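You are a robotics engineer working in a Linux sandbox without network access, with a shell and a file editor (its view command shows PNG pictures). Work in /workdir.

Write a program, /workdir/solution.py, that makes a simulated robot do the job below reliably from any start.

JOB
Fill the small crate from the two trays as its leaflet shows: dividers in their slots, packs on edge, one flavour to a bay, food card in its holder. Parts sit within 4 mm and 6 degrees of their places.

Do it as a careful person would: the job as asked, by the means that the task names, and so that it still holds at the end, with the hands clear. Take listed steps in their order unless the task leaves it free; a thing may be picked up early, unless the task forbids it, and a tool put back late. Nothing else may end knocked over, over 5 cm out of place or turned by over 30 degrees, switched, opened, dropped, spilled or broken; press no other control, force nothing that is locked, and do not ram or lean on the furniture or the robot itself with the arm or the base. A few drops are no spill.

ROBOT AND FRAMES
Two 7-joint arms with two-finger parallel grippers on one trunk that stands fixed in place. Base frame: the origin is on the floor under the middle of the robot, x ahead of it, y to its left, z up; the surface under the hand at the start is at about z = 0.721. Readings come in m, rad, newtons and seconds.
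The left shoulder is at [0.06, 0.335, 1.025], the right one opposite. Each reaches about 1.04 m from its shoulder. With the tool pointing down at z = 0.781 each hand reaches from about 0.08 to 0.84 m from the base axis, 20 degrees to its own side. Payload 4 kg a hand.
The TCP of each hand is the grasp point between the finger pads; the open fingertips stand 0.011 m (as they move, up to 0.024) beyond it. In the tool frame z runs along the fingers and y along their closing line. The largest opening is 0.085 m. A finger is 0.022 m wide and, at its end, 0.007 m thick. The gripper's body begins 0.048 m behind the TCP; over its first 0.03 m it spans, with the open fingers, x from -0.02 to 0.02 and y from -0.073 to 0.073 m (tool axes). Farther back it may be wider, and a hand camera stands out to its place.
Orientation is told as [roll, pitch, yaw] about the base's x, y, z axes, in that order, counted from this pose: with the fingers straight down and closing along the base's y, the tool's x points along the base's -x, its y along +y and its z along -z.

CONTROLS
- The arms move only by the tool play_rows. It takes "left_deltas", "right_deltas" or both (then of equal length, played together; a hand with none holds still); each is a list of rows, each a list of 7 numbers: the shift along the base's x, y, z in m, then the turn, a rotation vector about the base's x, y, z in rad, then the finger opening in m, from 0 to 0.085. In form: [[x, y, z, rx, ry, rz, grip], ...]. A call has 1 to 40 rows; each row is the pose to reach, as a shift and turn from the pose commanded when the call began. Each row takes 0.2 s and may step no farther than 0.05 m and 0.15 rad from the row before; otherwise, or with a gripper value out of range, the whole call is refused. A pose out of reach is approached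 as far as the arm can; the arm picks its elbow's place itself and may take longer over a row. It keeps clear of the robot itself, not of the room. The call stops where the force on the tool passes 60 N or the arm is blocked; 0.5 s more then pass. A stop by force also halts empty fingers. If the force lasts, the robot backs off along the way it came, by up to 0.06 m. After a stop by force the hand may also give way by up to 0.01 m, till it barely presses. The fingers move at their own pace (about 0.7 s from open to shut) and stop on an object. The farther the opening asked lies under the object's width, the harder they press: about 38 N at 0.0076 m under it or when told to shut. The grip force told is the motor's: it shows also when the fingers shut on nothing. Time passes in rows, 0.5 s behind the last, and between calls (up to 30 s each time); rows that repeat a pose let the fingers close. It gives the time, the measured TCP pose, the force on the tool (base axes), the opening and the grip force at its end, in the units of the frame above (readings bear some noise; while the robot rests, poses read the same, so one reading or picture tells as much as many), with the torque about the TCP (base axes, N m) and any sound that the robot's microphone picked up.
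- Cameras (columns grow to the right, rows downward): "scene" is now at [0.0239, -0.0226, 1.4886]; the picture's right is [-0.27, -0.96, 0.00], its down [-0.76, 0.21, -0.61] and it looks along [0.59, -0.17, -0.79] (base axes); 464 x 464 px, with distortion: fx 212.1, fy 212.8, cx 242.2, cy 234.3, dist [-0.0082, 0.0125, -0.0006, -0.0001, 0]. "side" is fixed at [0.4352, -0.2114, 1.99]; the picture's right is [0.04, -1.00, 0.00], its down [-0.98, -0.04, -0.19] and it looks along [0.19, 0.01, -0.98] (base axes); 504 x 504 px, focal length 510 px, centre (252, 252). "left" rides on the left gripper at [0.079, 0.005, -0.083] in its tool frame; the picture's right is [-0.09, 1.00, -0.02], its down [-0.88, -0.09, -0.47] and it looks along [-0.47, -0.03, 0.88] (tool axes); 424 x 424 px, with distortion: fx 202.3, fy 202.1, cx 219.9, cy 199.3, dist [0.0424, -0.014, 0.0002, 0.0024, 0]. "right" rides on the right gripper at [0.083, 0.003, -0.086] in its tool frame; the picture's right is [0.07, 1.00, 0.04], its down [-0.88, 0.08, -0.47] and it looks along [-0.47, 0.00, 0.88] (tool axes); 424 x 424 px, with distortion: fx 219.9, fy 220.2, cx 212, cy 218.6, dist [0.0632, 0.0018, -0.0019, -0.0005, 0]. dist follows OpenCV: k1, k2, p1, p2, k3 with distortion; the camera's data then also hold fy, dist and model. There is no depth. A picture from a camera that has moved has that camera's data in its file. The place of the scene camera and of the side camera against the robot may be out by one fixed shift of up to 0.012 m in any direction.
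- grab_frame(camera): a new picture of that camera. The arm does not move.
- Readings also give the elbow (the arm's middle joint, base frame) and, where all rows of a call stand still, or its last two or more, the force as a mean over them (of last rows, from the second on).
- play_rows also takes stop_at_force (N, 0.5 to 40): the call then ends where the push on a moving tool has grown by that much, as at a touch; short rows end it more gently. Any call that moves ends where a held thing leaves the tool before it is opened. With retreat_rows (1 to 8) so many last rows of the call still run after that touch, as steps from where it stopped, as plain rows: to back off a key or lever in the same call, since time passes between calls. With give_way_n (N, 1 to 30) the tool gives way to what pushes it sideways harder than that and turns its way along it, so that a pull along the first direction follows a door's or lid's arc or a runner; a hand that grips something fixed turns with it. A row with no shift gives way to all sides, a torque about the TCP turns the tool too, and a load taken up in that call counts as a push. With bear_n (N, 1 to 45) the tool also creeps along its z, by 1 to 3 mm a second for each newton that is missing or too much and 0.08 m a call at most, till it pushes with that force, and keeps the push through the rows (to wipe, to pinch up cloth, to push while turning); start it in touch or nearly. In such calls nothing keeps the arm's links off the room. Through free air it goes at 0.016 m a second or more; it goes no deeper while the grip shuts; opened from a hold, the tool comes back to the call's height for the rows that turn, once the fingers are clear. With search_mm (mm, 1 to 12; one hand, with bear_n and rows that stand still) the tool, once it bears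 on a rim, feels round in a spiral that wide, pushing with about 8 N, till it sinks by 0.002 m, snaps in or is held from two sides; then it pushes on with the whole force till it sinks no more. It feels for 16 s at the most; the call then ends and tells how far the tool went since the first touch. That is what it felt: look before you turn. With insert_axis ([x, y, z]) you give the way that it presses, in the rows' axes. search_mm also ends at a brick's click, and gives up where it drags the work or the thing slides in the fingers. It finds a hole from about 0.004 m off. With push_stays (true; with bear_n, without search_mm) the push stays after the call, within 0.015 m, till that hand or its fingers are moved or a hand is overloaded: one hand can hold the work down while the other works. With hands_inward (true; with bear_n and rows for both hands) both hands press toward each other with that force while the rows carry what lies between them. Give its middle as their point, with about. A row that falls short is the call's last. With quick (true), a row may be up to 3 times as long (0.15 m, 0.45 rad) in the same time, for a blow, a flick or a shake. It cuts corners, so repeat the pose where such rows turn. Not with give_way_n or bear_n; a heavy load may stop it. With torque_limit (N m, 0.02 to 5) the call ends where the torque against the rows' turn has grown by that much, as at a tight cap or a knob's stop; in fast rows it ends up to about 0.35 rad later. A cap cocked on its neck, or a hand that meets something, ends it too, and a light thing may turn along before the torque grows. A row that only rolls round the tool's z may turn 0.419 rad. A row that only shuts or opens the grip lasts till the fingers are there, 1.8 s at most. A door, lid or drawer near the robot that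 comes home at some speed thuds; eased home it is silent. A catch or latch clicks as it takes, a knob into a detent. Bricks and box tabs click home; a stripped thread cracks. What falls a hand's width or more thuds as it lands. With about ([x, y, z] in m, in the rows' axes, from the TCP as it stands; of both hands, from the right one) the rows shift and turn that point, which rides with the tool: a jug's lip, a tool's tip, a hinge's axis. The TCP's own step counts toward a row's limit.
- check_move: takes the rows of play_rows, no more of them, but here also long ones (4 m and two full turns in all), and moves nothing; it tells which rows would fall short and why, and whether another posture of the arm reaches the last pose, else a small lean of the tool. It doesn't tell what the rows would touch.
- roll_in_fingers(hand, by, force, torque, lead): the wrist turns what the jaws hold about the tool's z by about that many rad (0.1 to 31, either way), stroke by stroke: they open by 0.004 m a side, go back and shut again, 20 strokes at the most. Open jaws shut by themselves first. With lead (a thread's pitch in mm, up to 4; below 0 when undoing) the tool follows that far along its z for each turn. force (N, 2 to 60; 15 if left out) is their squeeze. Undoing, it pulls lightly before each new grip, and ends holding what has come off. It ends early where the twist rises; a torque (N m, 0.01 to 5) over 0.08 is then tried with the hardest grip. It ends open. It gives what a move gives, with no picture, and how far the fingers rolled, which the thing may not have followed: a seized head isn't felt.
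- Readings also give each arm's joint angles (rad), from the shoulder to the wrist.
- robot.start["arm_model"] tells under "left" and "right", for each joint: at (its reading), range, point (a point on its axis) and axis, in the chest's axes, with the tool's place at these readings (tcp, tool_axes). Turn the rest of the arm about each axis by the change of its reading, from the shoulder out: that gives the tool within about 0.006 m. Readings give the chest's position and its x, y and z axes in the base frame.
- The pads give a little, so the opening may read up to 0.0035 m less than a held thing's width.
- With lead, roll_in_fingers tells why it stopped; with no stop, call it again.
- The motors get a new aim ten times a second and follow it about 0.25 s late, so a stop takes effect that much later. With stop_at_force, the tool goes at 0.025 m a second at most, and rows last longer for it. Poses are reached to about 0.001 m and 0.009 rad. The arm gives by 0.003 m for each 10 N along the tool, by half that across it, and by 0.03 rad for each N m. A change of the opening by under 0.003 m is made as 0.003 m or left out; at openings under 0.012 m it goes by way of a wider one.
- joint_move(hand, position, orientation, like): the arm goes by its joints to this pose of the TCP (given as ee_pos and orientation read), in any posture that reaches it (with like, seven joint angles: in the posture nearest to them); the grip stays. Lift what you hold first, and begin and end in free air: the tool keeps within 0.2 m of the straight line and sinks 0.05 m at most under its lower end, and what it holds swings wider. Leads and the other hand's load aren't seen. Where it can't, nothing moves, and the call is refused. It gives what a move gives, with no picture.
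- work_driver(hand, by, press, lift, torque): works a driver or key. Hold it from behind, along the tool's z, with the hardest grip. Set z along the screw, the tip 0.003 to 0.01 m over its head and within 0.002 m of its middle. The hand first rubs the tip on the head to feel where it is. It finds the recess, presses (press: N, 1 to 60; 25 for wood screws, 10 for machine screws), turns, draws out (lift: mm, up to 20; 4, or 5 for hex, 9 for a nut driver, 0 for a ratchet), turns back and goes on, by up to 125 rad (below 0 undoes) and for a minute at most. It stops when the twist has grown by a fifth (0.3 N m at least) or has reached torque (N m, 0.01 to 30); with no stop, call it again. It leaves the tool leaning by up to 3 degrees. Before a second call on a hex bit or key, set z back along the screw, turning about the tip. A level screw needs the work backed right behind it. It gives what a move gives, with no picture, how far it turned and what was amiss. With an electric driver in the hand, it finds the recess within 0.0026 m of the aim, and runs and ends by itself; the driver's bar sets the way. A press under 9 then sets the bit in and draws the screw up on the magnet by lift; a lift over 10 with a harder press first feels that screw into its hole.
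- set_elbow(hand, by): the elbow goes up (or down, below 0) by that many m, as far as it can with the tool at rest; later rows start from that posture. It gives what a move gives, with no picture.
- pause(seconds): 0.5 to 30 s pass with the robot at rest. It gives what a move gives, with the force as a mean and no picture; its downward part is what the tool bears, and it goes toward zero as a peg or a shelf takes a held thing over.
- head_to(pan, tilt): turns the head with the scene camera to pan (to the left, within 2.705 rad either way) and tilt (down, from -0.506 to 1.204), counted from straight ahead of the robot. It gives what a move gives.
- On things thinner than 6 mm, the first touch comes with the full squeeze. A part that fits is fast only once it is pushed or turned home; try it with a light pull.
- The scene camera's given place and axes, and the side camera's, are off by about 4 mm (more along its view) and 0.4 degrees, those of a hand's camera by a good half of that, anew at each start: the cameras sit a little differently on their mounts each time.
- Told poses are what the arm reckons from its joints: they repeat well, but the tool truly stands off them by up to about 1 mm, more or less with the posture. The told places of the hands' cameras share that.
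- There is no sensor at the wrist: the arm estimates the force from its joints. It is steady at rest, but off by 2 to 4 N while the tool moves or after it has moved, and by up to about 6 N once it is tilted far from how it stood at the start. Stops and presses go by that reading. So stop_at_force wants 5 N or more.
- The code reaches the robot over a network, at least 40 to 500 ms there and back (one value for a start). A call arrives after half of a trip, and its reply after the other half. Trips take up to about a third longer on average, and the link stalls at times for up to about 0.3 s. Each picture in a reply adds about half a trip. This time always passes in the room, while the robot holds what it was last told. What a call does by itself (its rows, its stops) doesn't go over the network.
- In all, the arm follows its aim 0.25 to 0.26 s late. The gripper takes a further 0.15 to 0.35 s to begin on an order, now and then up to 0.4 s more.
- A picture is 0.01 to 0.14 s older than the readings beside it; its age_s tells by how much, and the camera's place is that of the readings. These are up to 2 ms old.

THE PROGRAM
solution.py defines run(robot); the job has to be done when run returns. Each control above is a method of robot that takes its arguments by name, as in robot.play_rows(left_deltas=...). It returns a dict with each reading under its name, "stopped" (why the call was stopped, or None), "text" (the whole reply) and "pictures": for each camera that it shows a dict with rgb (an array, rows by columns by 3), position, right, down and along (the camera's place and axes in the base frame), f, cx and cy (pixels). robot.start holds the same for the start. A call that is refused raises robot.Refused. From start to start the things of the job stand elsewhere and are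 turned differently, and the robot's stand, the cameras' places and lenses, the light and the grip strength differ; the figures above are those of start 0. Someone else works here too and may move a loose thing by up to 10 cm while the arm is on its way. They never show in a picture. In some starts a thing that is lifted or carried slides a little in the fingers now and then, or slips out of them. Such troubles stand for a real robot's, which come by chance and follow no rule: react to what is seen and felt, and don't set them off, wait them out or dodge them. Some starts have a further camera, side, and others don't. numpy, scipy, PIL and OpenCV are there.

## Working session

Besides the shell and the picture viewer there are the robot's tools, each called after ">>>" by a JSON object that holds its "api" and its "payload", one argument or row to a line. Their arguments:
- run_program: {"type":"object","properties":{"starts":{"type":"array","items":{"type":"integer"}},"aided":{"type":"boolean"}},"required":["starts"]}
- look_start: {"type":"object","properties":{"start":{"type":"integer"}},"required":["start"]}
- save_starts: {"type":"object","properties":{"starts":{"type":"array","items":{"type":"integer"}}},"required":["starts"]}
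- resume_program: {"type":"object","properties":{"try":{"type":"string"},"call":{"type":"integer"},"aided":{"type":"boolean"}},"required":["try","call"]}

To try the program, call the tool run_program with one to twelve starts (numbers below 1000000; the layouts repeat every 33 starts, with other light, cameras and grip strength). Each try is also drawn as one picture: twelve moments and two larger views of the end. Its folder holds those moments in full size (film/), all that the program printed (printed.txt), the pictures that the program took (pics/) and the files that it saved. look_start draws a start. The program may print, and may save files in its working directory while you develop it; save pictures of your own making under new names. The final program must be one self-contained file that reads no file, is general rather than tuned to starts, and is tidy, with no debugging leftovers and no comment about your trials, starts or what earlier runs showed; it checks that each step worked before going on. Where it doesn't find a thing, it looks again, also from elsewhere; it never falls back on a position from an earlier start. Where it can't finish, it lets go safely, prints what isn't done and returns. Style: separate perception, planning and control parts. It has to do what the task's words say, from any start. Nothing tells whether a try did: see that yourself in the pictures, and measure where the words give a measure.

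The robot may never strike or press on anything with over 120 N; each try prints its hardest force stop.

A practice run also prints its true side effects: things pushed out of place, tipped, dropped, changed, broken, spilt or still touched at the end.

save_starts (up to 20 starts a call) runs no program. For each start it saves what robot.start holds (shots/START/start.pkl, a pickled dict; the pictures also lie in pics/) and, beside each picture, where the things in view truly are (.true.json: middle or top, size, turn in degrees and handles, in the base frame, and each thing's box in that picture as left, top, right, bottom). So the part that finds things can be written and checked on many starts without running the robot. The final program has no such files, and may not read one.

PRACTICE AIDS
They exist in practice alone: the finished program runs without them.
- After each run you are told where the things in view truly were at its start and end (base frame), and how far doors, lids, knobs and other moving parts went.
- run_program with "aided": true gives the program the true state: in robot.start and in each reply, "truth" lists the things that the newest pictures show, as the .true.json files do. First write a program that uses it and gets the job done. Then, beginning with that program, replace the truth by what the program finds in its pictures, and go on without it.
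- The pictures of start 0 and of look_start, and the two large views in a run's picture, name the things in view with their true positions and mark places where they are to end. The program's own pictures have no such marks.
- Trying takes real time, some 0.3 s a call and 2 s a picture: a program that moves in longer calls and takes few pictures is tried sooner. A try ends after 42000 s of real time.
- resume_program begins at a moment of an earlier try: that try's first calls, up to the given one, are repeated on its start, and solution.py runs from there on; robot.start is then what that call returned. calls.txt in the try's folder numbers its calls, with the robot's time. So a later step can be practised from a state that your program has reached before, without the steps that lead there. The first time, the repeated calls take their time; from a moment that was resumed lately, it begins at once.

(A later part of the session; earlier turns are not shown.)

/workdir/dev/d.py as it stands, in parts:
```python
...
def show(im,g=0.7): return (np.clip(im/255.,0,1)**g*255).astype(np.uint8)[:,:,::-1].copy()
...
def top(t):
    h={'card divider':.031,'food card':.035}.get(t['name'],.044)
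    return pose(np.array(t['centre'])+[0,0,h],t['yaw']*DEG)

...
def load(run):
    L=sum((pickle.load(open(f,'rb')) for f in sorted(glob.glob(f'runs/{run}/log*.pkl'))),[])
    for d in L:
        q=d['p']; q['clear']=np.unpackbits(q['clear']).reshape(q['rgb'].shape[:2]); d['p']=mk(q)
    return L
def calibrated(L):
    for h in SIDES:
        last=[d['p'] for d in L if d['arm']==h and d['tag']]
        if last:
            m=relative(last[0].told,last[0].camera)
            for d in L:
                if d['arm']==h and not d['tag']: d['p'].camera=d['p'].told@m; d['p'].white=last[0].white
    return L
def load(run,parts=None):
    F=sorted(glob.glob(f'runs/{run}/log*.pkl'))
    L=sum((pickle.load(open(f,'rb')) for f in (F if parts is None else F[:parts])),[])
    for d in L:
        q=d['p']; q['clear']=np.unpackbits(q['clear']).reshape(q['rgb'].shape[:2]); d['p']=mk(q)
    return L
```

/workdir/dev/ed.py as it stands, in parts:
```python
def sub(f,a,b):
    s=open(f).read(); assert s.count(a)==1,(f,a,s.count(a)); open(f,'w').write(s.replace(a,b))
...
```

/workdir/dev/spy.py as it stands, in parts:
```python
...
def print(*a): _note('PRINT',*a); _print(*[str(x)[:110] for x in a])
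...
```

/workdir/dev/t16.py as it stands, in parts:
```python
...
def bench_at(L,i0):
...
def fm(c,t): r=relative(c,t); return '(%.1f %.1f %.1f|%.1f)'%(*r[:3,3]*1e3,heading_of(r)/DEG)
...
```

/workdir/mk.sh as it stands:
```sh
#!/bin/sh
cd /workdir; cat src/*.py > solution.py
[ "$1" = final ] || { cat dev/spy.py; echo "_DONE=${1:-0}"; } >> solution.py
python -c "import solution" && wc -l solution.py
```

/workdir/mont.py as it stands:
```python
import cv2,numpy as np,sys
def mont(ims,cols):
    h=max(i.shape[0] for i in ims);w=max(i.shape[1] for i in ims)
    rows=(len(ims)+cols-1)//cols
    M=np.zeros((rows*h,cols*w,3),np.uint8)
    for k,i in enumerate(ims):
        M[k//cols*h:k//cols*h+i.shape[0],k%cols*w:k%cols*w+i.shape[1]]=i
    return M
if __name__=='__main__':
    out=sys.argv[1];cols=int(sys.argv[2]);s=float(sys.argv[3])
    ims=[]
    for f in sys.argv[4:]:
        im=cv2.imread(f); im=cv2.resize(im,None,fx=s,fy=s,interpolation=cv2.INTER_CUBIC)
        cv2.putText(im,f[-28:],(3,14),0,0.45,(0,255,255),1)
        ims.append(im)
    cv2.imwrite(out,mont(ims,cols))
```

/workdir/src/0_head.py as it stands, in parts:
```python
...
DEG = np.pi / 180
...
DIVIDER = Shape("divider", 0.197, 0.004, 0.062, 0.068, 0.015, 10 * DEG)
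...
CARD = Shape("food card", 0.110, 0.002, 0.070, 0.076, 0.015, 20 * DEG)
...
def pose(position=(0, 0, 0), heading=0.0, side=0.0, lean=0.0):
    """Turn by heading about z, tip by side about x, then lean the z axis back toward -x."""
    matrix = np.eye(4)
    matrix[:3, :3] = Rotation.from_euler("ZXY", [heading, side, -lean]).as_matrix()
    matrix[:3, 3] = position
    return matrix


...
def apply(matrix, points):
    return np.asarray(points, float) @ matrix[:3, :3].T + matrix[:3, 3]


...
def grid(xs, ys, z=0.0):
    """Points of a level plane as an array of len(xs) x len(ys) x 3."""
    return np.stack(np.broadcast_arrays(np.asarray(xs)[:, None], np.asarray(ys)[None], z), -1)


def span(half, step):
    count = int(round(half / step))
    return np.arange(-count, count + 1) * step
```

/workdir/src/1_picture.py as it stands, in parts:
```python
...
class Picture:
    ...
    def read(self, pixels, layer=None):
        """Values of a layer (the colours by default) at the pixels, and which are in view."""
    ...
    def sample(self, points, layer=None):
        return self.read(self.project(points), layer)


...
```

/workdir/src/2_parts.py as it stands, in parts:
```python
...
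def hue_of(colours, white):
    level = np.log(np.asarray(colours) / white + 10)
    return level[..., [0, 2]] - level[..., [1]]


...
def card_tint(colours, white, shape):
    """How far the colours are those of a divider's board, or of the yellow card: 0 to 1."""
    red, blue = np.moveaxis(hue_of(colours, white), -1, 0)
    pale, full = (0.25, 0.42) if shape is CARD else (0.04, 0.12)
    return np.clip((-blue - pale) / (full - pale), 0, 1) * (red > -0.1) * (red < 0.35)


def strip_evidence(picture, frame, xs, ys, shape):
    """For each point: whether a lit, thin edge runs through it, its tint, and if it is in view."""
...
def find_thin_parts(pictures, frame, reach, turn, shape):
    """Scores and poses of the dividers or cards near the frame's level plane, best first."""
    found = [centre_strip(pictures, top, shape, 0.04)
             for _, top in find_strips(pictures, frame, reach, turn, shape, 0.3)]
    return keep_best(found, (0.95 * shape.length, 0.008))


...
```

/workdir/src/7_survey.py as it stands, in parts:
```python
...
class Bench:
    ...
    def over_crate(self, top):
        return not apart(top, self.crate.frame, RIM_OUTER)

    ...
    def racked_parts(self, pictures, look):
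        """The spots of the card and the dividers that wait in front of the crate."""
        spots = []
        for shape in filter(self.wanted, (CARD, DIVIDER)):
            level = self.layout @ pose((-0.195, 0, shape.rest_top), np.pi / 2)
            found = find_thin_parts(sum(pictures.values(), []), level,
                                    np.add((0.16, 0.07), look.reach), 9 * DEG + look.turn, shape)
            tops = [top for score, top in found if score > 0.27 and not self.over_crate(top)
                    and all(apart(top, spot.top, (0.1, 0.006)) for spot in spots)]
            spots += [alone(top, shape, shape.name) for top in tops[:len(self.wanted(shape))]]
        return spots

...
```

```bash
cd /workdir && cat dev/spy.py dev/d.py dev/t18.py dev/ed.py dev/v.py dev/n.sh; ls runs | tail -30
```

```text
# ---- development logging ----
import pickle as _pk, traceback as _tb, time as _time
_LOG=[]; _STATE={}
def _un(p):
    d={k:v for k,v in p.__dict__.items() if k!='grey'}; d['rgb']=d['rgb'].astype(np.uint8); d['clear']=np.packbits(d['clear']>.5); d['tone']=(p.tone.white,p.tone.vividness); return d
def _v(m): return '%.1f %.1f %.1f|%.1f %.1f %.1f'%(*(m[:3,3]*1e3),*(angles_of(m)/DEG))
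def _note(*a): _STATE['f'].write(' '.join(str(x) for x in a)+'\n'); _STATE['f'].flush()
def _ttop(t):
    h={'card divider':.031,'food card':.035}.get(t['name'],.044)
    return pose(np.array(t['centre'])+[0,0,h],t['yaw']*DEG)
def _true(top):
    T=[t for t in _STATE.get('truth') or [] if 'crate' not in t['name']]
    if not T: return ''
    t=min(T,key=lambda t:distance(_ttop(t),top))
    if distance(_ttop(t),top)>.02: return ''
    return ' TRUE %s %s t%s'%(t['name'][:4],_v(relative(top,facing(_ttop(t),top))),t.get('tilt'))
class _Spy:
    def __init__(s,r): s._r=r; s.start=r.start; s.Refused=r.Refused; s.n=0
    def __getattr__(s,k):
        f=getattr(s._r,k)
        def g(**kw):
            r=f(**kw); s.n+=1; _STATE['call']=s.n
            if 'time' in r: _STATE['time']=r['time']
            if r.get('truth'): _STATE['truth']=r['truth']
            if k=='play_rows':
                h='left' if 'left_deltas' in kw else 'right'
                odd=[l for l in r['text'].split('\n') if any(w in l for w in('reach','sound','thud','left the','slid'))]
                if r['stopped'] or odd: _note('  !',s.n,h,'t',r['time'],(r['stopped'] or '')[:75],[o[:90] for o in odd if o!=r['stopped']],r[h+'_contact_force'],'tip',(apply(np.linalg.inv(_STATE['bench'].crate.frame),r[h+'_ee_pos'])*1e3).round())
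            return r
        return g
def _wrap(cls,name,after):
    f=getattr(cls,name)
    def g(self,*a,**k):
        r=f(self,*a,**k); after(self,r,*a,**k); return r
    setattr(cls,name,g)
def _look(self,p):
    b=_STATE.get('bench'); p.index=len(_LOG)
    _LOG.append(dict(p=_un(p),arm=self.name,time=_STATE.get('time'),call=_STATE['call'],truth=_STATE.get('truth'),crate=b.crate.frame.copy(),width=self.width,squeeze=self.squeeze,tag=_STATE.get('tag')))
_wrap(Arm,'look',_look)
def _bench(s,r,*a):
    _STATE.update(bench=s)
    for p in s.places[:_DONE]: p.holds=p.wants
_wrap(Bench,'__init__',_bench)
_wrap(Rim,'calibrate',lambda s,r,*a:_note('calib share %.2f'%r[2]))
def _survey(s,r,*a,**k):
    _note('survey t',_STATE['time'],'crate',_v(s.crate.frame),*[np.r_[a.mount[:3]*1e3,a.mount[3:]/DEG,a.tone.vividness].round(1) for a in s.arms.arms.values()])
    for sp in s.stock: _note('   ',sp.holds,_v(relative(s.crate.frame,sp.top)),_true(sp.top))
_wrap(Bench,'survey',_survey)
def _handler(s,r,b,t):
    _STATE['tag']=(t.source.holds,t.lean,t.source.top.copy(),t.target.top.copy())
    _note('T call',_STATE['call'],'t',_STATE['time'],t.source.holds,t.arm,'lean',round(t.lean/DEG),np.round(np.array(t.pick)/DEG),np.round(np.array(t.place)/DEG),(relative(b.crate.frame,t.source.top)[:2,3]*1e3).round(),'>',(relative(b.crate.frame,t.target.top)[:2,3]*1e3).round())
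_wrap(Handler,'__init__',_handler)
def _flav(p,r,sp):
    k=sp.holds or sp.wants
    if k not in FLAVOURS: return ''
    m=flavour_misfits(wrapper_of([p],r)); return ' fl %.2f'%(m.pop(k)-min(m.values()))
def _locate(s,r,p,sp):
    _LOG[p.index].setdefault('spots',[]).append((sp.holds or sp.wants,sp.top.copy()))
    _note('  locate #%d'%p.index,sp.name or '','NONE' if r is None else _v(relative(sp.top,facing(r,sp.top)))+_flav(p,r,sp)+_true(r))
_wrap(Bench,'locate',_locate)
_mh=Handler.measure_held
def _measure(s,p):
    x=''
    if s.shape is PACK:
        t,sc=PRINT.fit([p],p.hand@s.held,IN_THE_FINGERS); x=_v(relative(p.hand@s.grasp,t))+' sc %.2f'%sc
    try: _mh(s,p)
    finally: _note('  held #%d'%p.index,x or _v(relative(s.grasp,s.held)),'w %.1f f %.0f'%(s.arm.width*1e3,s.arm.squeeze)+_true(s.arm.hand@s.grasp))
Handler.measure_held=_measure
_fc=Bench.follow_crate
def _follow(s,p,*a):
    c=s.crate.frame; r=_fc(s,p,*a); _note('  crate #%d'%p.index,r,_v(relative(c,s.crate.frame)),*RIM.support(p,s.crate.frame)); return r
Bench.follow_crate=_follow
def _moved(s,r,*t,**k):
    if r: _STATE.setdefault('err',[]).append((distance(s.hand,t[-1])*1e3,np.linalg.norm(turn_between(s.hand,t[-1]))/DEG,k.get('step',.036)))
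_wrap(Arm,'move',_moved)
_print=print
def print(*a): _note('PRINT',*a); _print(*[str(x)[:110] for x in a])
_run=run
def run(robot):
    _STATE['f']=open('notes.txt','w'); _STATE['call']=0
    try: _run(_Spy(robot))
    except Exception: _note(_tb.format_exc()); _print(_tb.format_exc()[-200:])
    e=np.array(_STATE['err'])
    _note('end t',_STATE.get('time'),'cpu',_time.process_time(),'err',[(k,np.percentile(e[e[:,2]==k,:2],[50,100],axis=0).round(2).ravel().tolist()) for k in (.005,.036) if (e[:,2]==k).any()])
    for i in range(0,len(_LOG),50): _pk.dump(_LOG[i:i+50],open('log%02d.pkl'%(i//50),'wb'))
import sys,pickle,time,glob,os; sys.path.insert(0,'.')
exec(''.join(open(f).read() for f in sorted(glob.glob('src/*.py'))))
from mont import mont
np.set_printoptions(precision=2,suppress=True,linewidth=170)
def mk(d):
    p=Picture.__new__(Picture); p.__dict__.update(d); p.rgb=p.rgb.astype(np.float32); p.clear=p.clear.astype(np.float32); p.tone=Tone(*d['tone']) if 'tone' in d else Tone(d['white']); return p
def un(p):
    d={k:v for k,v in p.__dict__.items() if k!='grey'}; d['rgb']=d['rgb'].astype(np.uint8); d['clear']=d['clear'].astype(np.uint8); return d
def show(im,g=0.7): return (np.clip(im/255.,0,1)**g*255).astype(np.uint8)[:,:,::-1].copy()
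def surveys():
    for f in sorted(glob.glob('v/cal_*.pkl')):
        crate,out,T=pickle.load(open(f,'rb')); yield f[6:-4],crate,[(t,mk(d)) for t,d in out],T
def top(t):
    h={'card divider':.031,'food card':.035}.get(t['name'],.044)
    return pose(np.array(t['centre'])+[0,0,h],t['yaw']*DEG)

import json
def truth(s):
    th={}
    for c in ['scene','side','left','right']:
        try:
            for t in json.load(open(f'shots/{s}/pics/000_{c}.true.json'))['things']:
                th[(t['name'],tuple(t['centre']))]=t
        except FileNotFoundError: pass
    return list(th.values())
def true_crate(T):
    cr=[t for t in T if 'small' in t['name']][0]
    return pose(np.array(cr['centre'])-[0,0,.05],wrap(cr['yaw']+90,180)*DEG)@pose((.004,0,0))
def load(run):
    L=sum((pickle.load(open(f,'rb')) for f in sorted(glob.glob(f'runs/{run}/log*.pkl'))),[])
    for d in L:
        q=d['p']; q['clear']=np.unpackbits(q['clear']).reshape(q['rgb'].shape[:2]); d['p']=mk(q)
    return L
def calibrated(L):
    for h in SIDES:
        last=[d['p'] for d in L if d['arm']==h and d['tag']]
        if last:
            m=relative(last[0].told,last[0].camera)
            for d in L:
                if d['arm']==h and not d['tag']: d['p'].camera=d['p'].told@m; d['p'].white=last[0].white
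    return L
def load(run,parts=None):
    F=sorted(glob.glob(f'runs/{run}/log*.pkl'))
    L=sum((pickle.load(open(f,'rb')) for f in (F if parts is None else F[:parts])),[])
    for d in L:
        q=d['p']; q['clear']=np.unpackbits(q['clear']).reshape(q['rgb'].shape[:2]); d['p']=mk(q)
    return L
exec(open('dev/d.py').read())
for run in sys.argv[1:]:
    L=load(run,4); out={}
    for i,d in enumerate(L):
        for k,t in d.get('spots',[]):
            if k not in FLAVOURS:
                sh=CARD if k==CARD.name else DIVIDER
                F=find_strips([d['p']],t,(0,.007),2.4*DEG,sh,.02)
                w='place' if relative(d['crate'],t)[0,3]>-.13 else 'rack'
                out.setdefault(k[0]+w,[]).append('%d:%.2f'%(i,F[0][0] if F else 0))
    print(run); [print('  ',k,*v[:24]) for k,v in out.items()]
def sub(f,a,b):
    s=open(f).read(); assert s.count(a)==1,(f,a,s.count(a)); open(f,'w').write(s.replace(a,b))
def between(f,a,b,new):
    s=open(f).read(); i=s.index(a); j=s.index(b,i+1) if b else len(s); open(f,'w').write(s[:i]+new+s[j:])
exec(open('dev/d.py').read())
L=load(sys.argv[1]); s=float(sys.argv[3]); ims=[]
for i in sys.argv[4:]:
    im=cv2.resize(show(L[int(i)]['p'].rgb,.8),None,fx=s,fy=s,interpolation=cv2.INTER_CUBIC); cv2.putText(im,i,(3,14),0,.5,(0,255,255),1); ims.append(im)
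if os.path.exists('v/a.png'): os.remove('v/a.png')
cv2.imwrite('v/a.png',mont(ims,int(sys.argv[2])))
#!/bin/sh
sed 's/|-\?0.0 -\?0.0 -\?0.0//; s/ 0.0 -0.0 t0//; s/\[ *-\?0\. *-\?0\. *-\?0\. *-\?0\.\]/./g; s/-0\.0\b/0/g; s/\b0\.0\b/0/g; s/stopped in //; s/the force on the tool changed by as much as[ a-z]*/FORCE/; s/the held thing left the tool; the commanded p[a-z]*/SLIP/; s/  */ /g'| cut -c1-150
009_start37
009_start47
009_start50
009_start59
009_start61
009_start65
010_start4
010_start7
011_start0
011_start4
011_start7
012_start0
012_start1
012_start13
012_start14
012_start19
012_start21
012_start23
012_start26
012_start6
012_start8
013_start13
013_start26
013_start6
013_start8
014_start6
015_start6
016_start13
017_start13
018_start13
```

```bash
cd /workdir && python dev/t18.py 018_start13 013_start8 013_start26; tail -50 runs/018_start13/notes.txt | sh dev/n.sh; python dev/v.py 018_start13 3 1.3 36 37 38 39 40 41
```

```text
018_start13
   frack 36:0.73
   fplace 38:0.03 39:0.16 40:0.19 41:0.42 42:0.19 43:0.16 44:0.39 45:0.20
013_start8
   drack 22:0.83 25:0.82 28:0.96 31:0.86
   dplace 24:0.97 27:0.96 30:0.95 33:0.96
   frack 98:0.99
   fplace 100:0.72 101:0.94
013_start26
   drack 22:0.96 25:0.92 28:0.95 29:0.96 32:0.88
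   dplace 24:0.92 27:0.90 31:0.91 34:0.90
   frack 100:0.91
   fplace 102:0.61 103:0.86
 crate #39 True 0.4 0.8 0|-0.1 0 0 108 35
 locate #39 food card NONE
 crate #40 True -0.5 -0.8 0|0.2 0 0 96 29
 locate #40 food card NONE
 crate #41 True 0.2 0.6 0|-0.3 0 0 49 35
 locate #41 food card 0 1.5 0
 crate #42 True 0.4 0.1 0|0.1 0 0 104 35
 locate #42 food card NONE
 crate #43 True -0.7 -0.8 0|0.2 0 0 99 32
 locate #43 food card NONE
 crate #44 True 0.3 0.7 0|-0.3 0 0 55 33
 locate #44 food card NONE
 crate #45 False 0 0 0 59 0
 locate #45 food card NONE
 crate #45 False 0 0 0 59 0
 locate #45 orange pack 3 NONE
 crate #46 True 0.6 -0.3 0|0.2 0 0 101 72
 locate #46 orange pack 3 -0.5 -0.2 0|-0.2 0 0 fl -0.48
 crate #46 True 0 0 0 99 71
 locate #46 orange pack 2 0 0.6 0|0.3 0 0 fl -0.48
 crate #46 True 0 0 0 99 71
 locate #46 orange pack 1 -0.5 -0.1 0|0.4 0 0 fl -0.48
 crate #46 True 0 0 0 99 71
 locate #46 chocolate pack 3 0 0.7 0|-0.2 0 0 fl -0.43
 crate #46 True 0 0 0 99 71
 locate #46 chocolate pack 2 1.4 0.2 0|0.1 0 0 fl -0.40
 crate #46 True 0 0 0 99 71
 locate #46 chocolate pack 1 0.8 -1.3 0|-0.1 0 0 fl -0.39
 crate #46 True 0 0 0 99 71
 locate #46 vanilla pack 3 0.6 0.1 0|-0.2 0 0 fl -0.79
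 crate #46 True 0 0 0 99 71
 locate #46 vanilla pack 2 1.1 -0.5 0|1.5 0 0 fl -0.79
 crate #46 True 0 0 0 99 71
 locate #46 vanilla pack 1 NONE
 crate #47 True -0.1 -0.3 0 202 55
 locate #47 vanilla pack 1 0.5 -0.8 0|-0.3 0 0 fl -0.79
 crate #47 True 0 0 0 202 51
 locate #47 pandan pack 3 1.2 0.2 0|0.2 0 0 fl -0.98
 crate #47 True 0 0 0 202 53
 locate #47 pandan pack 2 1.2 0.6 0|-0.2 0 0 fl -1.02
 crate #47 True 0 0 0 202 52
 locate #47 pandan pack 1 0.2 -1.3 0|-0.2 0 0 fl -1.02
 crate #47 True 0 0 0 202 51
 locate #47 strawberry pack 3 0.3 -0.3 0|-0.1 0 0 fl -0.37
 crate #47 True 0 0 0 202 53
 locate #47 strawberry pack 2 1.3 -0.2 0 fl -0.37
 crate #47 True 0 0 0 202 52
 locate #47 strawberry pack 1 0.3 -0.9 0 fl -0.46
PRINT Not in place: food card.
end t 1144.6 cpu 57.357461491 err [(0.005, [0.43, 0.22, 0.93, 0.29]), (0.036, [0.66, 0.19, 1.41, 0.5])]
```

View /workdir/v/a.png

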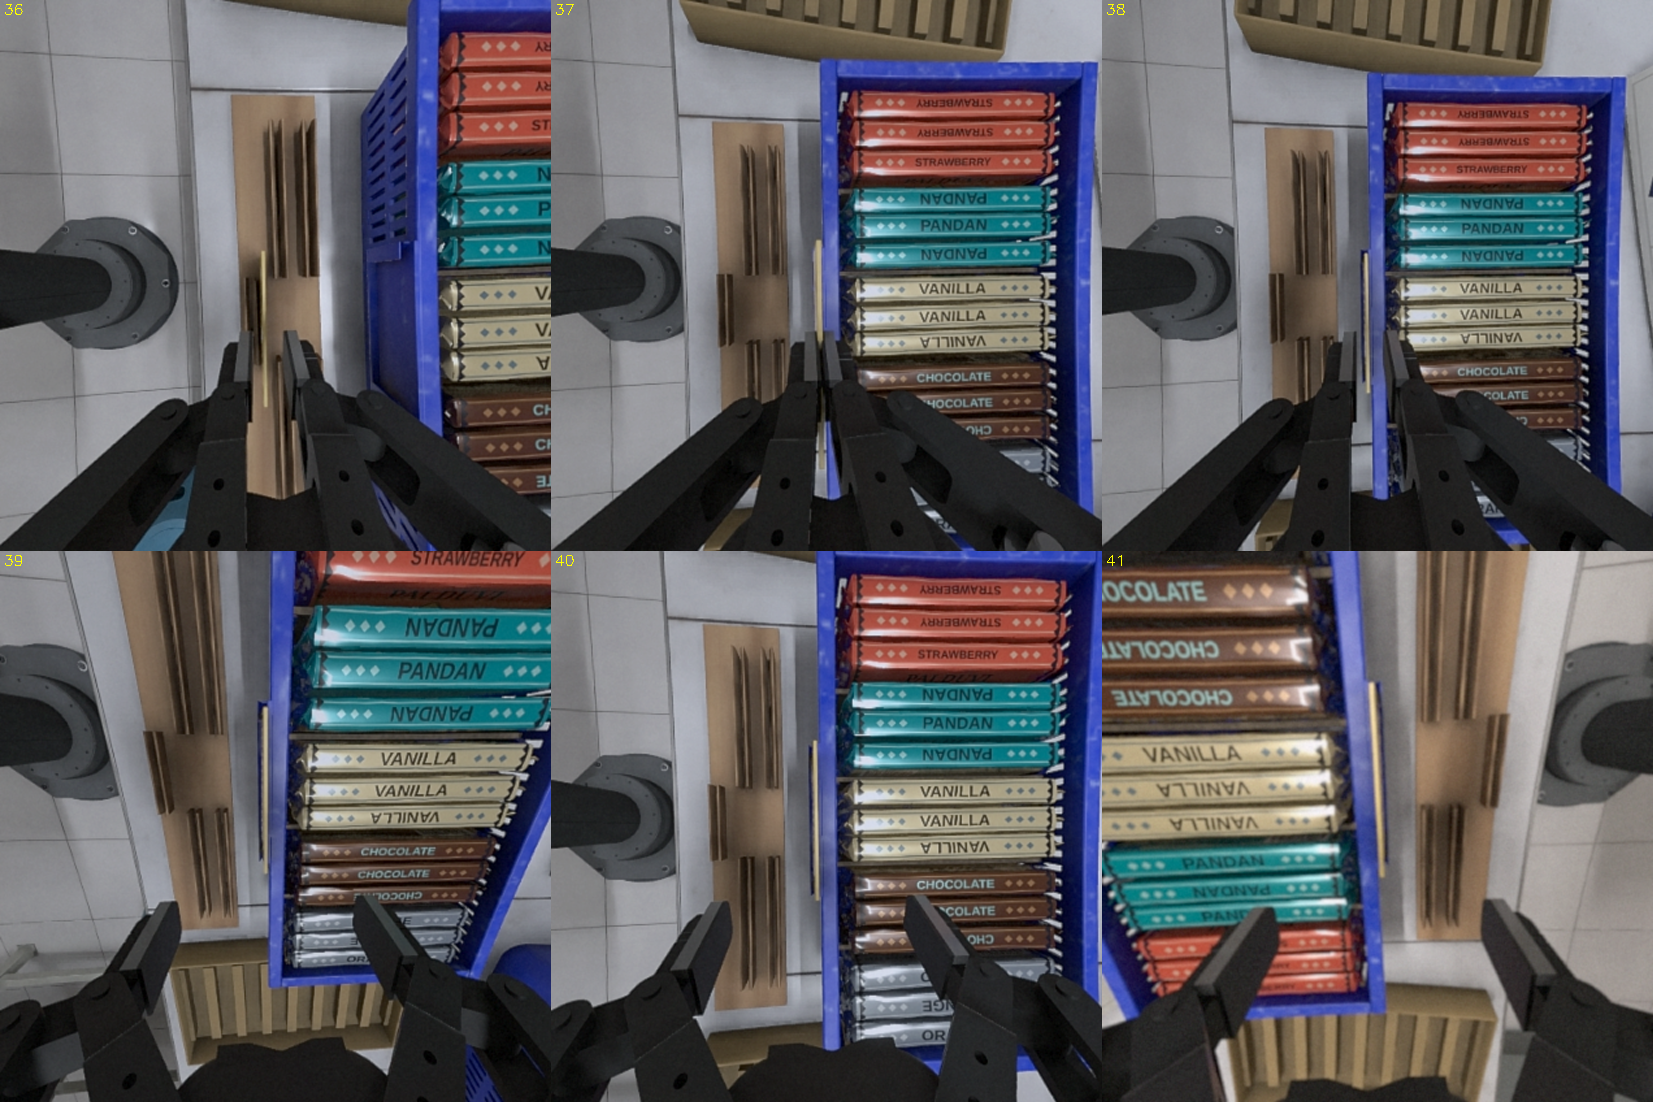

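```bash
cd /workdir && cat > dev/t22.py <<'E'
exec(open('dev/d.py').read())
ims=[]
for run in sys.argv[1:]:
    L=load(run,4)
    for i,d in enumerate(L):
        for k,t in d.get('spots',[])[:1]:
            if k==CARD.name:
                p=d['p']; xs,ys=span(.05,.002),span(.007,.0005)
                e,ti,s=strip_evidence(p,t,xs,ys,CARD)
                j=e.mean(0).argmax()
                c=p.sample(apply(t,grid(xs,[ys[j]])))[0][:,0]
                print(run,i,d['arm'],'y %.1f'%(ys[j]*1e3),'edge %.2f tint %.2f seen %.2f'%(e[:,j].mean(),ti[:,j].mean(),s[:,j].mean()),'hue',np.median(hue_of(c,p.tone.white),0),'rgb',np.median(c,0),p.tone.white,'%.2f'%p.tone.vividness)
                im=p.sample(apply(t,grid(span(.07,.0005),span(.012,.0002))))[0]
                im=show(im,.8); cv2.putText(im,str(i),(3,14),0,.5,(0,255,255),1); ims.append(im)
os.remove('v/a.png'); cv2.imwrite('v/a.png',mont(ims,12))
E
python dev/t22.py 018_start13 013_start8 013_start26 $(ls runs | grep -E '^(009|012)')
```

```text
018_start13 36 right y 1.5 edge 0.99 tint 0.62 seen 1.00 hue [ 0.11 -0.35] rgb [152.7  139.2  100.72] [0.98 1.   1.06] 1.00
018_start13 38 right y 0.0 edge 1.00 tint 0.02 seen 1.00 hue [ 0.09 -0.24] rgb [151.22 141.23 115.83] [0.98 1.   1.06] 1.00
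018_start13 39 right y 0.0 edge 0.99 tint 0.08 seen 1.00 hue [ 0.09 -0.26] rgb [162.67 150.26 117.32] [0.98 1.   1.06] 1.00
018_start13 40 right y 0.0 edge 1.00 tint 0.17 seen 1.00 hue [ 0.09 -0.27] rgb [178.51 165.41 131.15] [0.98 1.   1.06] 1.00
018_start13 41 left y 1.0 edge 1.00 tint 0.41 seen 1.00 hue [ 0.1  -0.31] rgb [215.64 187.26 130.6 ] [1.03 1.   0.99] 1.00
018_start13 42 right y 0.5 edge 0.99 tint 0.21 seen 1.00 hue [ 0.09 -0.28] rgb [161.78 148.97 114.  ] [0.98 1.   1.06] 1.00
018_start13 43 right y 0.0 edge 1.00 tint 0.16 seen 1.00 hue [ 0.09 -0.27] rgb [180.38 166.9  133.12] [0.98 1.   1.06] 1.00
018_start13 44 left y 1.0 edge 1.00 tint 0.39 seen 1.00 hue [ 0.1  -0.31] rgb [192.46 167.77 117.16] [1.03 1.   0.99] 1.00
018_start13 45 left y 0.5 edge 1.00 tint 0.07 seen 1.00 hue [ 0.09 -0.26] rgb [208.44 184.91 140.53] [1.03 1.   0.99] 1.00
013_start8 98 right y 1.0 edge 0.99 tint 1.00 seen 1.00 hue [ 0.07 -0.53] rgb [177.08 163.57  92.61] [1.   1.   0.99] 1.00
013_start8 100 right y 0.0 edge 1.00 tint 0.75 seen 1.00 hue [ 0.06 -0.37] rgb [171.33 159.99 105.93] [1.   1.   0.99] 1.00
013_start8 101 right y 0.0 edge 0.99 tint 0.98 seen 1.00 hue [ 0.06 -0.46] rgb [200.19 189.45 116.3 ] [1.   1.   0.99] 1.00
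013_start26 100 left y 2.5 edge 0.92 tint 1.00 seen 1.00 hue [ 0.06 -0.48] rgb [128.85 126.4   66.3 ] [0.95 1.   0.91] 1.00
013_start26 102 left y -0.5 edge 1.00 tint 0.61 seen 1.00 hue [ 0.04 -0.36] rgb [132.16 133.72  83.36] [0.95 1.   0.91] 1.00
013_start26 103 left y 0.0 edge 1.00 tint 0.88 seen 1.00 hue [ 0.04 -0.41] rgb [180.84 181.5  104.16] [0.95 1.   0.91] 1.00Traceback (most recent call last):
  File "/workdir/dev/t22.py", line 4, in <module>
    L=load(run,4)
  File "<string>", line 44, in load
TypeError: can only concatenate list (not "tuple") to list
```

View /workdir/v/a.png

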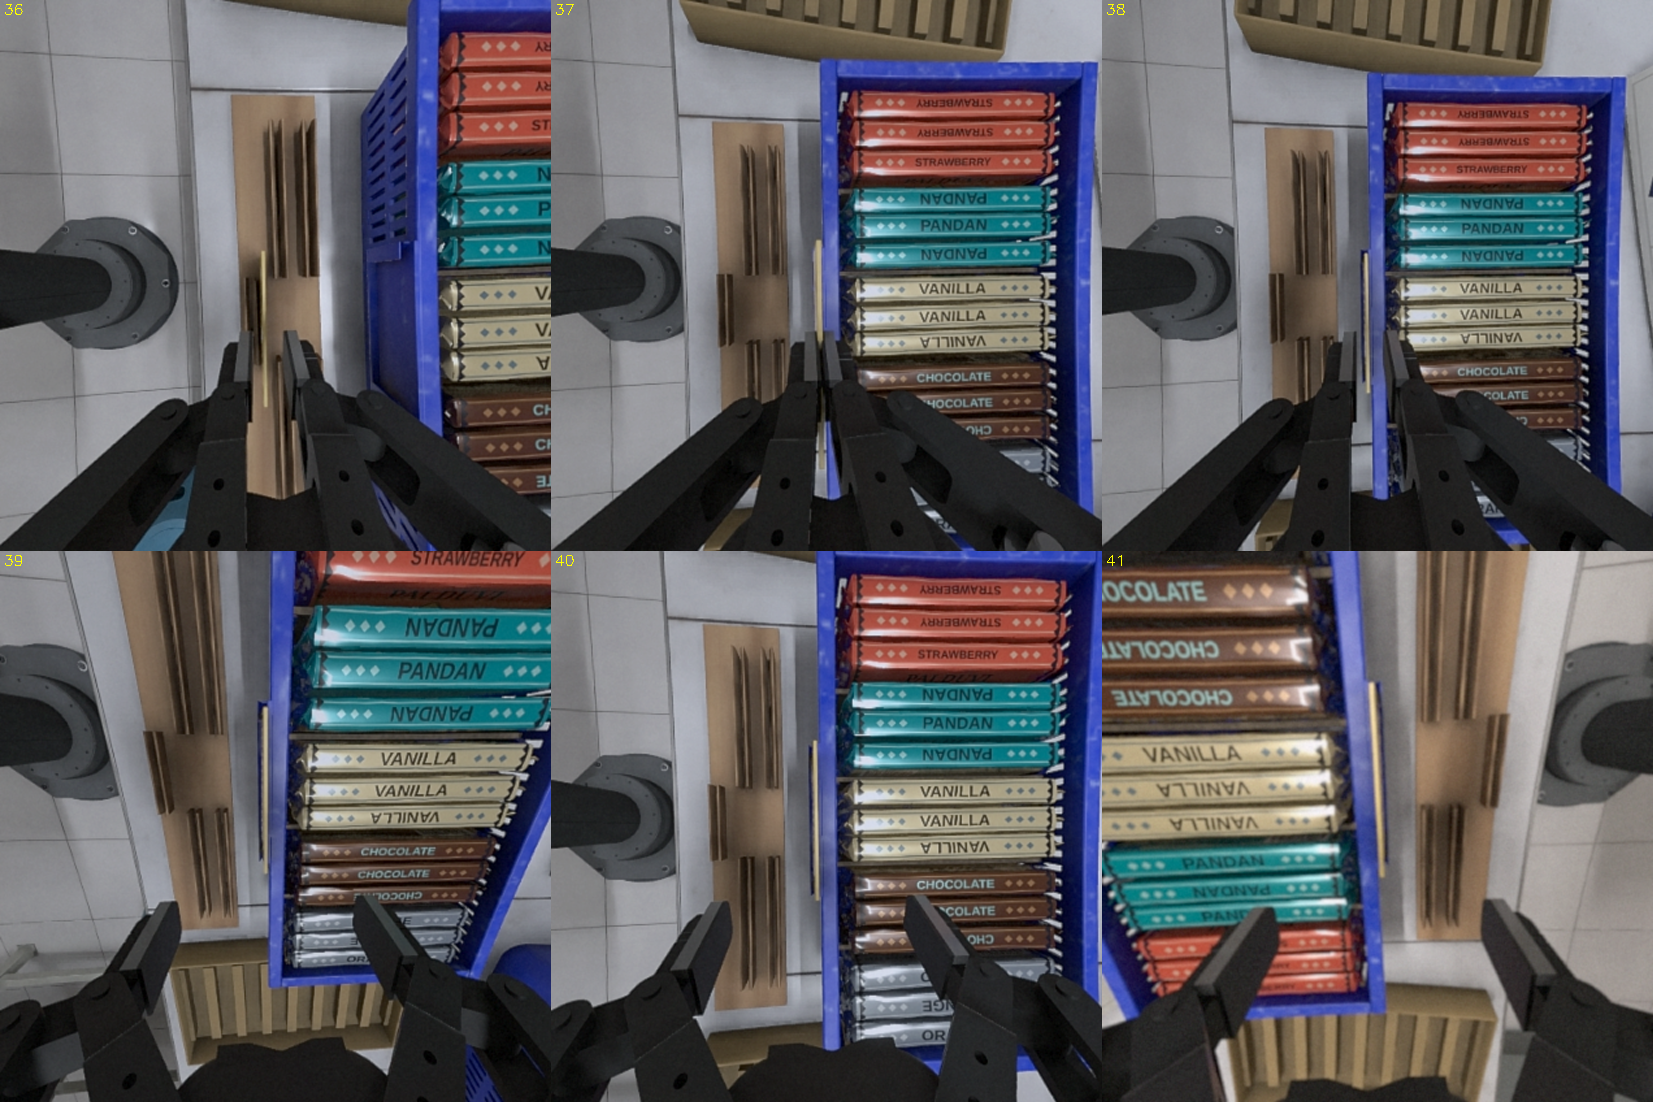

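```bash
cd /workdir && cat dev/t16.py | head -40; ls runs; cat > dev/t23.py <<'E'
exec(open('dev/d.py').read())
for run in sys.argv[1:]:
    try: L=load(run,1)
    except Exception as e: print(run,'x'); continue
    L=calibrated(L)
    out={}
    for i,d in enumerate(L[:24]):
        if d['tag'] or not d['truth']: continue
        for t in d['truth']:
            if t['name'] in('food card','card divider'):
                sh=CARD if t['name']=='food card' else DIVIDER
                p=d['p']; xs,ys=span(.05,.002),span(.003,.0005); T=top(t)
                e,ti,s=strip_evidence(p,T,xs,ys,sh); j=e.mean(0).argmax()
                if s[:,j].mean()>.8 and 10<i<19:
                    c=p.sample(apply(T,grid(xs,[ys[j]])))[0][:,0]
                    out.setdefault(sh.name,[]).append(np.median(hue_of(c,p.tone.white),0))
    print(run,*[(k,np.percentile(np.array(v)[:,1],[0,50,100]),np.median(np.array(v)[:,0]).round(2)) for k,v in sorted(out.items())])
E
python dev/t23.py $(ls runs | grep -E '^(01[0-3])')
```

```text
exec(open('dev/d.py').read())
class A: pass
def bench_at(L,i0):
    b=Bench(None,None); crate=L[i0]['crate'] if L[i0]['tag'] else [d for d in L if d['tag']][0]['crate']
    G=[[d['p'] for d in L[i0:i0+12] if d['arm']==h] for h in SIDES]
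    c,m,sh=RIM.calibrate(G,crate); b.crate.frame=b.layout=c
    for h,g,mm in zip(SIDES,G,m):
        w=white_of(g)
        for d in L[i0:]:
            if d['arm']==h: d['p'].tone=Tone(w); d['p'].set_mount(mm)
    return b,sum(G,[]),sh
def fm(c,t): r=relative(c,t); return '(%.1f %.1f %.1f|%.1f)'%(*r[:3,3]*1e3,heading_of(r)/DEG)
if __name__=='__main__':
  for run,idx in (('013_start6',(0,52,255,381)),('013_start13',(0,93)),('013_start8',(0,)),('013_start26',(0,))):
    L=load(run,8)
    for i in idx:
        b,P,sh=bench_at(L,i); c=b.crate.frame; t0=time.time()
        F=find_strips(P,raised(c,.066),(0,.17),24*DEG,DIVIDER,.05); t1=time.time()
        print(run,i,'sh %.2f'%sh,'%.0fs'%(t1-t0),' '.join('%.2f%s'%(s,fm(c,t)) for s,t in keep_best(F,(.1,.035))))
        F=find_packs(P,raised(c,.092),(.03,.185),10*DEG,.3)
        print('    packs %.0fs'%(time.time()-t1),' '.join('%.2f(%.0f %.0f)'%(s,*relative(c,t)[:2,3]*1e3) for s,t in F))
003_start21
004_start7
005_start3
006_start15
006_start31
007_start15
008_start0
009_start33
009_start37
009_start47
009_start50
009_start59
009_start61
009_start65
010_start4
010_start7
011_start0
011_start4
011_start7
012_start0
012_start1
012_start13
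012_start14
012_start19
012_start21
012_start23
012_start26
012_start6
012_start8
013_start13
013_start26
013_start6
013_start8
014_start6
015_start6
016_start13
017_start13
018_start13
010_start4 ('divider', array([-0.17, -0.13, -0.02]), np.float64(0.11)) ('food card', array([-0.73, -0.45, -0.39]), np.float64(0.1))
010_start7 ('divider', array([-0.15, -0.13, -0.04]), np.float64(0.25)) ('food card', array([-0.43, -0.35, -0.32]), np.float64(0.2))
011_start0 ('divider', array([-0.18, -0.15, -0.06]), np.float64(0.15)) ('food card', array([-0.41, -0.41, -0.41]), np.float64(0.16))
011_start4
011_start7
012_start0
012_start1
012_start13
012_start14
012_start19
012_start21
012_start23
012_start26 ('divider', array([-0.3 , -0.28, -0.25]), np.float64(0.08)) ('food card', array([-0.8 , -0.69, -0.55]), np.float64(0.05))
012_start6
012_start8 ('divider', array([-0.24, -0.2 , -0.13]), np.float64(0.12)) ('food card', array([-0.63, -0.61, -0.57]), np.float64(0.09))
013_start13 ('divider', array([-0.24, -0.2 , -0.14]), np.float64(0.12)) ('food card', array([-0.54, -0.46, -0.29]), np.float32(0.14))
013_start26 ('divider', array([-0.21, -0.19,  0.01]), np.float32(0.07)) ('food card', array([-0.63, -0.53, -0.36]), np.float32(0.05))
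013_start6 ('divider', array([-0.21, -0.08, -0.07]), np.float64(0.09)) ('food card', array([-0.47, -0.33, -0.19]), np.float64(0.07))
013_start8 ('divider', array([-0.32, -0.23, -0.19]), np.float32(0.13)) ('food card', array([-0.79, -0.57, -0.44]), np.float32(0.07))
```

```bash
cd /workdir && cat > dev/t24.py <<'E'
__name__='x'
exec(open('dev/t16.py').read())
RAMP=None
def card_tint(colours, white, shape):
    red, blue = np.moveaxis(hue_of(colours, white), -1, 0)
    pale, full = RAMP if shape is CARD else (0.04, 0.12)
    return np.clip((-blue - pale) / (full - pale), 0, 1) * (red > -0.1) * (red < 0.35)
for run in sys.argv[1:]:
    try:
        L=load(run,1); b,P,sh=bench_at(L,0)
    except Exception as e: print(run,'x',e); continue
    c=b.crate.frame
    pics=[d['p'] for d in L[12:18]]
    level=c@pose((-0.195,0,CARD.rest_top),np.pi/2)
    print(run,'%.2f'%sh)
    for RAMP in ((.25,.42),(.12,.28),(.04,.12)):
        F=find_thin_parts(pics,level,(.16,.07),9*DEG,CARD)
        print('    ',RAMP,' '.join('%.2f%s'%(s,fm(c,t)) for s,t in F[:3]))
E
python dev/t24.py 010_start4 010_start7 011_start0 012_start1 012_start14 012_start19 > v/o1.txt & cd /workdir; python dev/t24.py 012_start21 012_start23 013_start13 013_start26 013_start6 013_start8 > v/o2.txt; wait; cat v/o1.txt v/o2.txt
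```

```text
Traceback (most recent call last):
  File "/workdir/dev/t24.py", line 2, in <module>
    exec(open('dev/t16.py').read())
    ~~~~^^^^^^^^^^^^^^^^^^^^^^^^^^^
  File "<string>", line 1, in <module>
  File "<string>", line 2, in <module>
  File "<string>", line 765, in <module>
AttributeError: 'NoneType' object has no attribute '__dict__'. Did you mean: '__dir__'?
Traceback (most recent call last):
  File "/workdir/dev/t24.py", line 2, in <module>
    exec(open('dev/t16.py').read())
    ~~~~^^^^^^^^^^^^^^^^^^^^^^^^^^^
  File "<string>", line 1, in <module>
  File "<string>", line 2, in <module>
  File "<string>", line 765, in <module>
AttributeError: 'NoneType' object has no attribute '__dict__'. Did you mean: '__dir__'?
```

```bash
cd /workdir && sed -n '1,12p' dev/t16.py > dev/b.py && sed -i "1,2d" dev/t24.py && sed -i "1i exec(open('dev/b.py').read())" dev/t24.py
python dev/t24.py 010_start4 010_start7 011_start0 012_start1 012_start14 012_start19 > v/o1.txt & cd /workdir; python dev/t24.py 012_start21 012_start23 013_start13 013_start26 013_start6 013_start8 > v/o2.txt; wait; cat v/o1.txt v/o2.txt
```

```text
010_start4 0.39
     (0.25, 0.42) 0.64(-217.1 -2.1 76.0|87.6)
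     (0.12, 0.28) 0.82(-217.5 -1.5 76.0|90.0)
     (0.04, 0.12) 0.91(-218.5 -1.3 76.0|89.4) 0.31(-156.5 -149.5 76.0|90.0) 0.28(-181.5 -146.0 76.0|90.0)
010_start7 0.36
     (0.25, 0.42) 0.85(-215.8 -5.2 76.0|91.8) 0.00(-219.3 103.3 76.0|91.8)
     (0.12, 0.28) 0.89(-215.8 -5.2 76.0|91.8) 0.00(-219.3 103.3 76.0|91.8)
     (0.04, 0.12) 0.92(-215.8 -5.2 76.0|91.8) 0.28(-154.9 -50.3 76.0|91.8) 0.24(-157.1 58.9 76.0|90.6)
011_start0 0.47
     (0.25, 0.42) 0.22(-222.5 16.9 76.0|88.2)
     (0.12, 0.28) 0.29(-223.3 18.8 76.0|89.4) 0.15(-191.1 -3.6 76.0|96.6) 0.12(-155.5 -48.0 76.0|90.0)
     (0.04, 0.12) 0.31(-223.3 18.8 76.0|89.4) 0.25(-182.5 -146.4 76.0|90.6) 0.24(-154.0 -149.0 76.0|90.0)
012_start1 x list index out of range
012_start14 x list index out of range
012_start19 x list index out of range
012_start21 x list index out of range
012_start23 x list index out of range
013_start13 0.89
     (0.25, 0.42) 0.50(-206.5 4.1 76.0|89.4)
     (0.12, 0.28) 0.71(-206.9 3.8 76.0|88.8) 0.16(-190.0 -64.0 76.0|90.0) 0.15(-190.0 46.5 76.0|90.0)
     (0.04, 0.12) 0.73(-206.9 3.8 76.0|88.8) 0.33(-162.0 -65.0 76.0|90.0) 0.29(-190.0 -64.0 76.0|90.0)
013_start26 0.86
     (0.25, 0.42) 0.62(-234.0 4.5 76.0|90.0)
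     (0.12, 0.28) 0.79(-235.5 4.4 76.0|89.4) 0.17(-207.8 -37.2 76.0|82.8) 0.14(-208.0 -114.5 76.0|90.0)
     (0.04, 0.12) 0.81(-235.5 4.4 76.0|89.4) 0.29(-216.0 -133.6 76.0|87.0) 0.26(-197.5 71.5 76.0|90.0)
013_start6 x list index out of range
013_start8 0.87
     (0.25, 0.42) 0.75(-228.1 10.7 76.0|90.6)
     (0.12, 0.28) 0.85(-229.0 10.0 76.0|90.0) 0.26(-188.0 135.5 76.0|90.0) 0.24(-187.3 -55.9 76.0|87.6)
     (0.04, 0.12) 0.89(-229.1 10.6 76.0|90.6) 0.33(-180.5 -56.0 76.0|90.0) 0.33(-180.5 53.5 76.0|90.0)
```

```bash
cd /workdir && python - <<'E'
exec(open('dev/ed.py').read())
sub('src/2_parts.py',"(0.25, 0.42) if shape is CARD","(0.10, 0.22) if shape is CARD")
sub('src/7_survey.py',"""            tops = [top for score, top in found if score > 0.27 and not self.over_crate(top)
""","""            least = 0.38 if shape is CARD else 0.27
            tops = [top for score, top in found if score > least and not self.over_crate(top)
""")
E
python dev/t18.py 018_start13; ./mk.sh
```

```text
018_start13
   frack 36:0.99
   fplace 38:0.96 39:0.97 40:0.99 41:1.00 42:0.97 43:0.99 44:0.99 45:0.99
1670 solution.py
```

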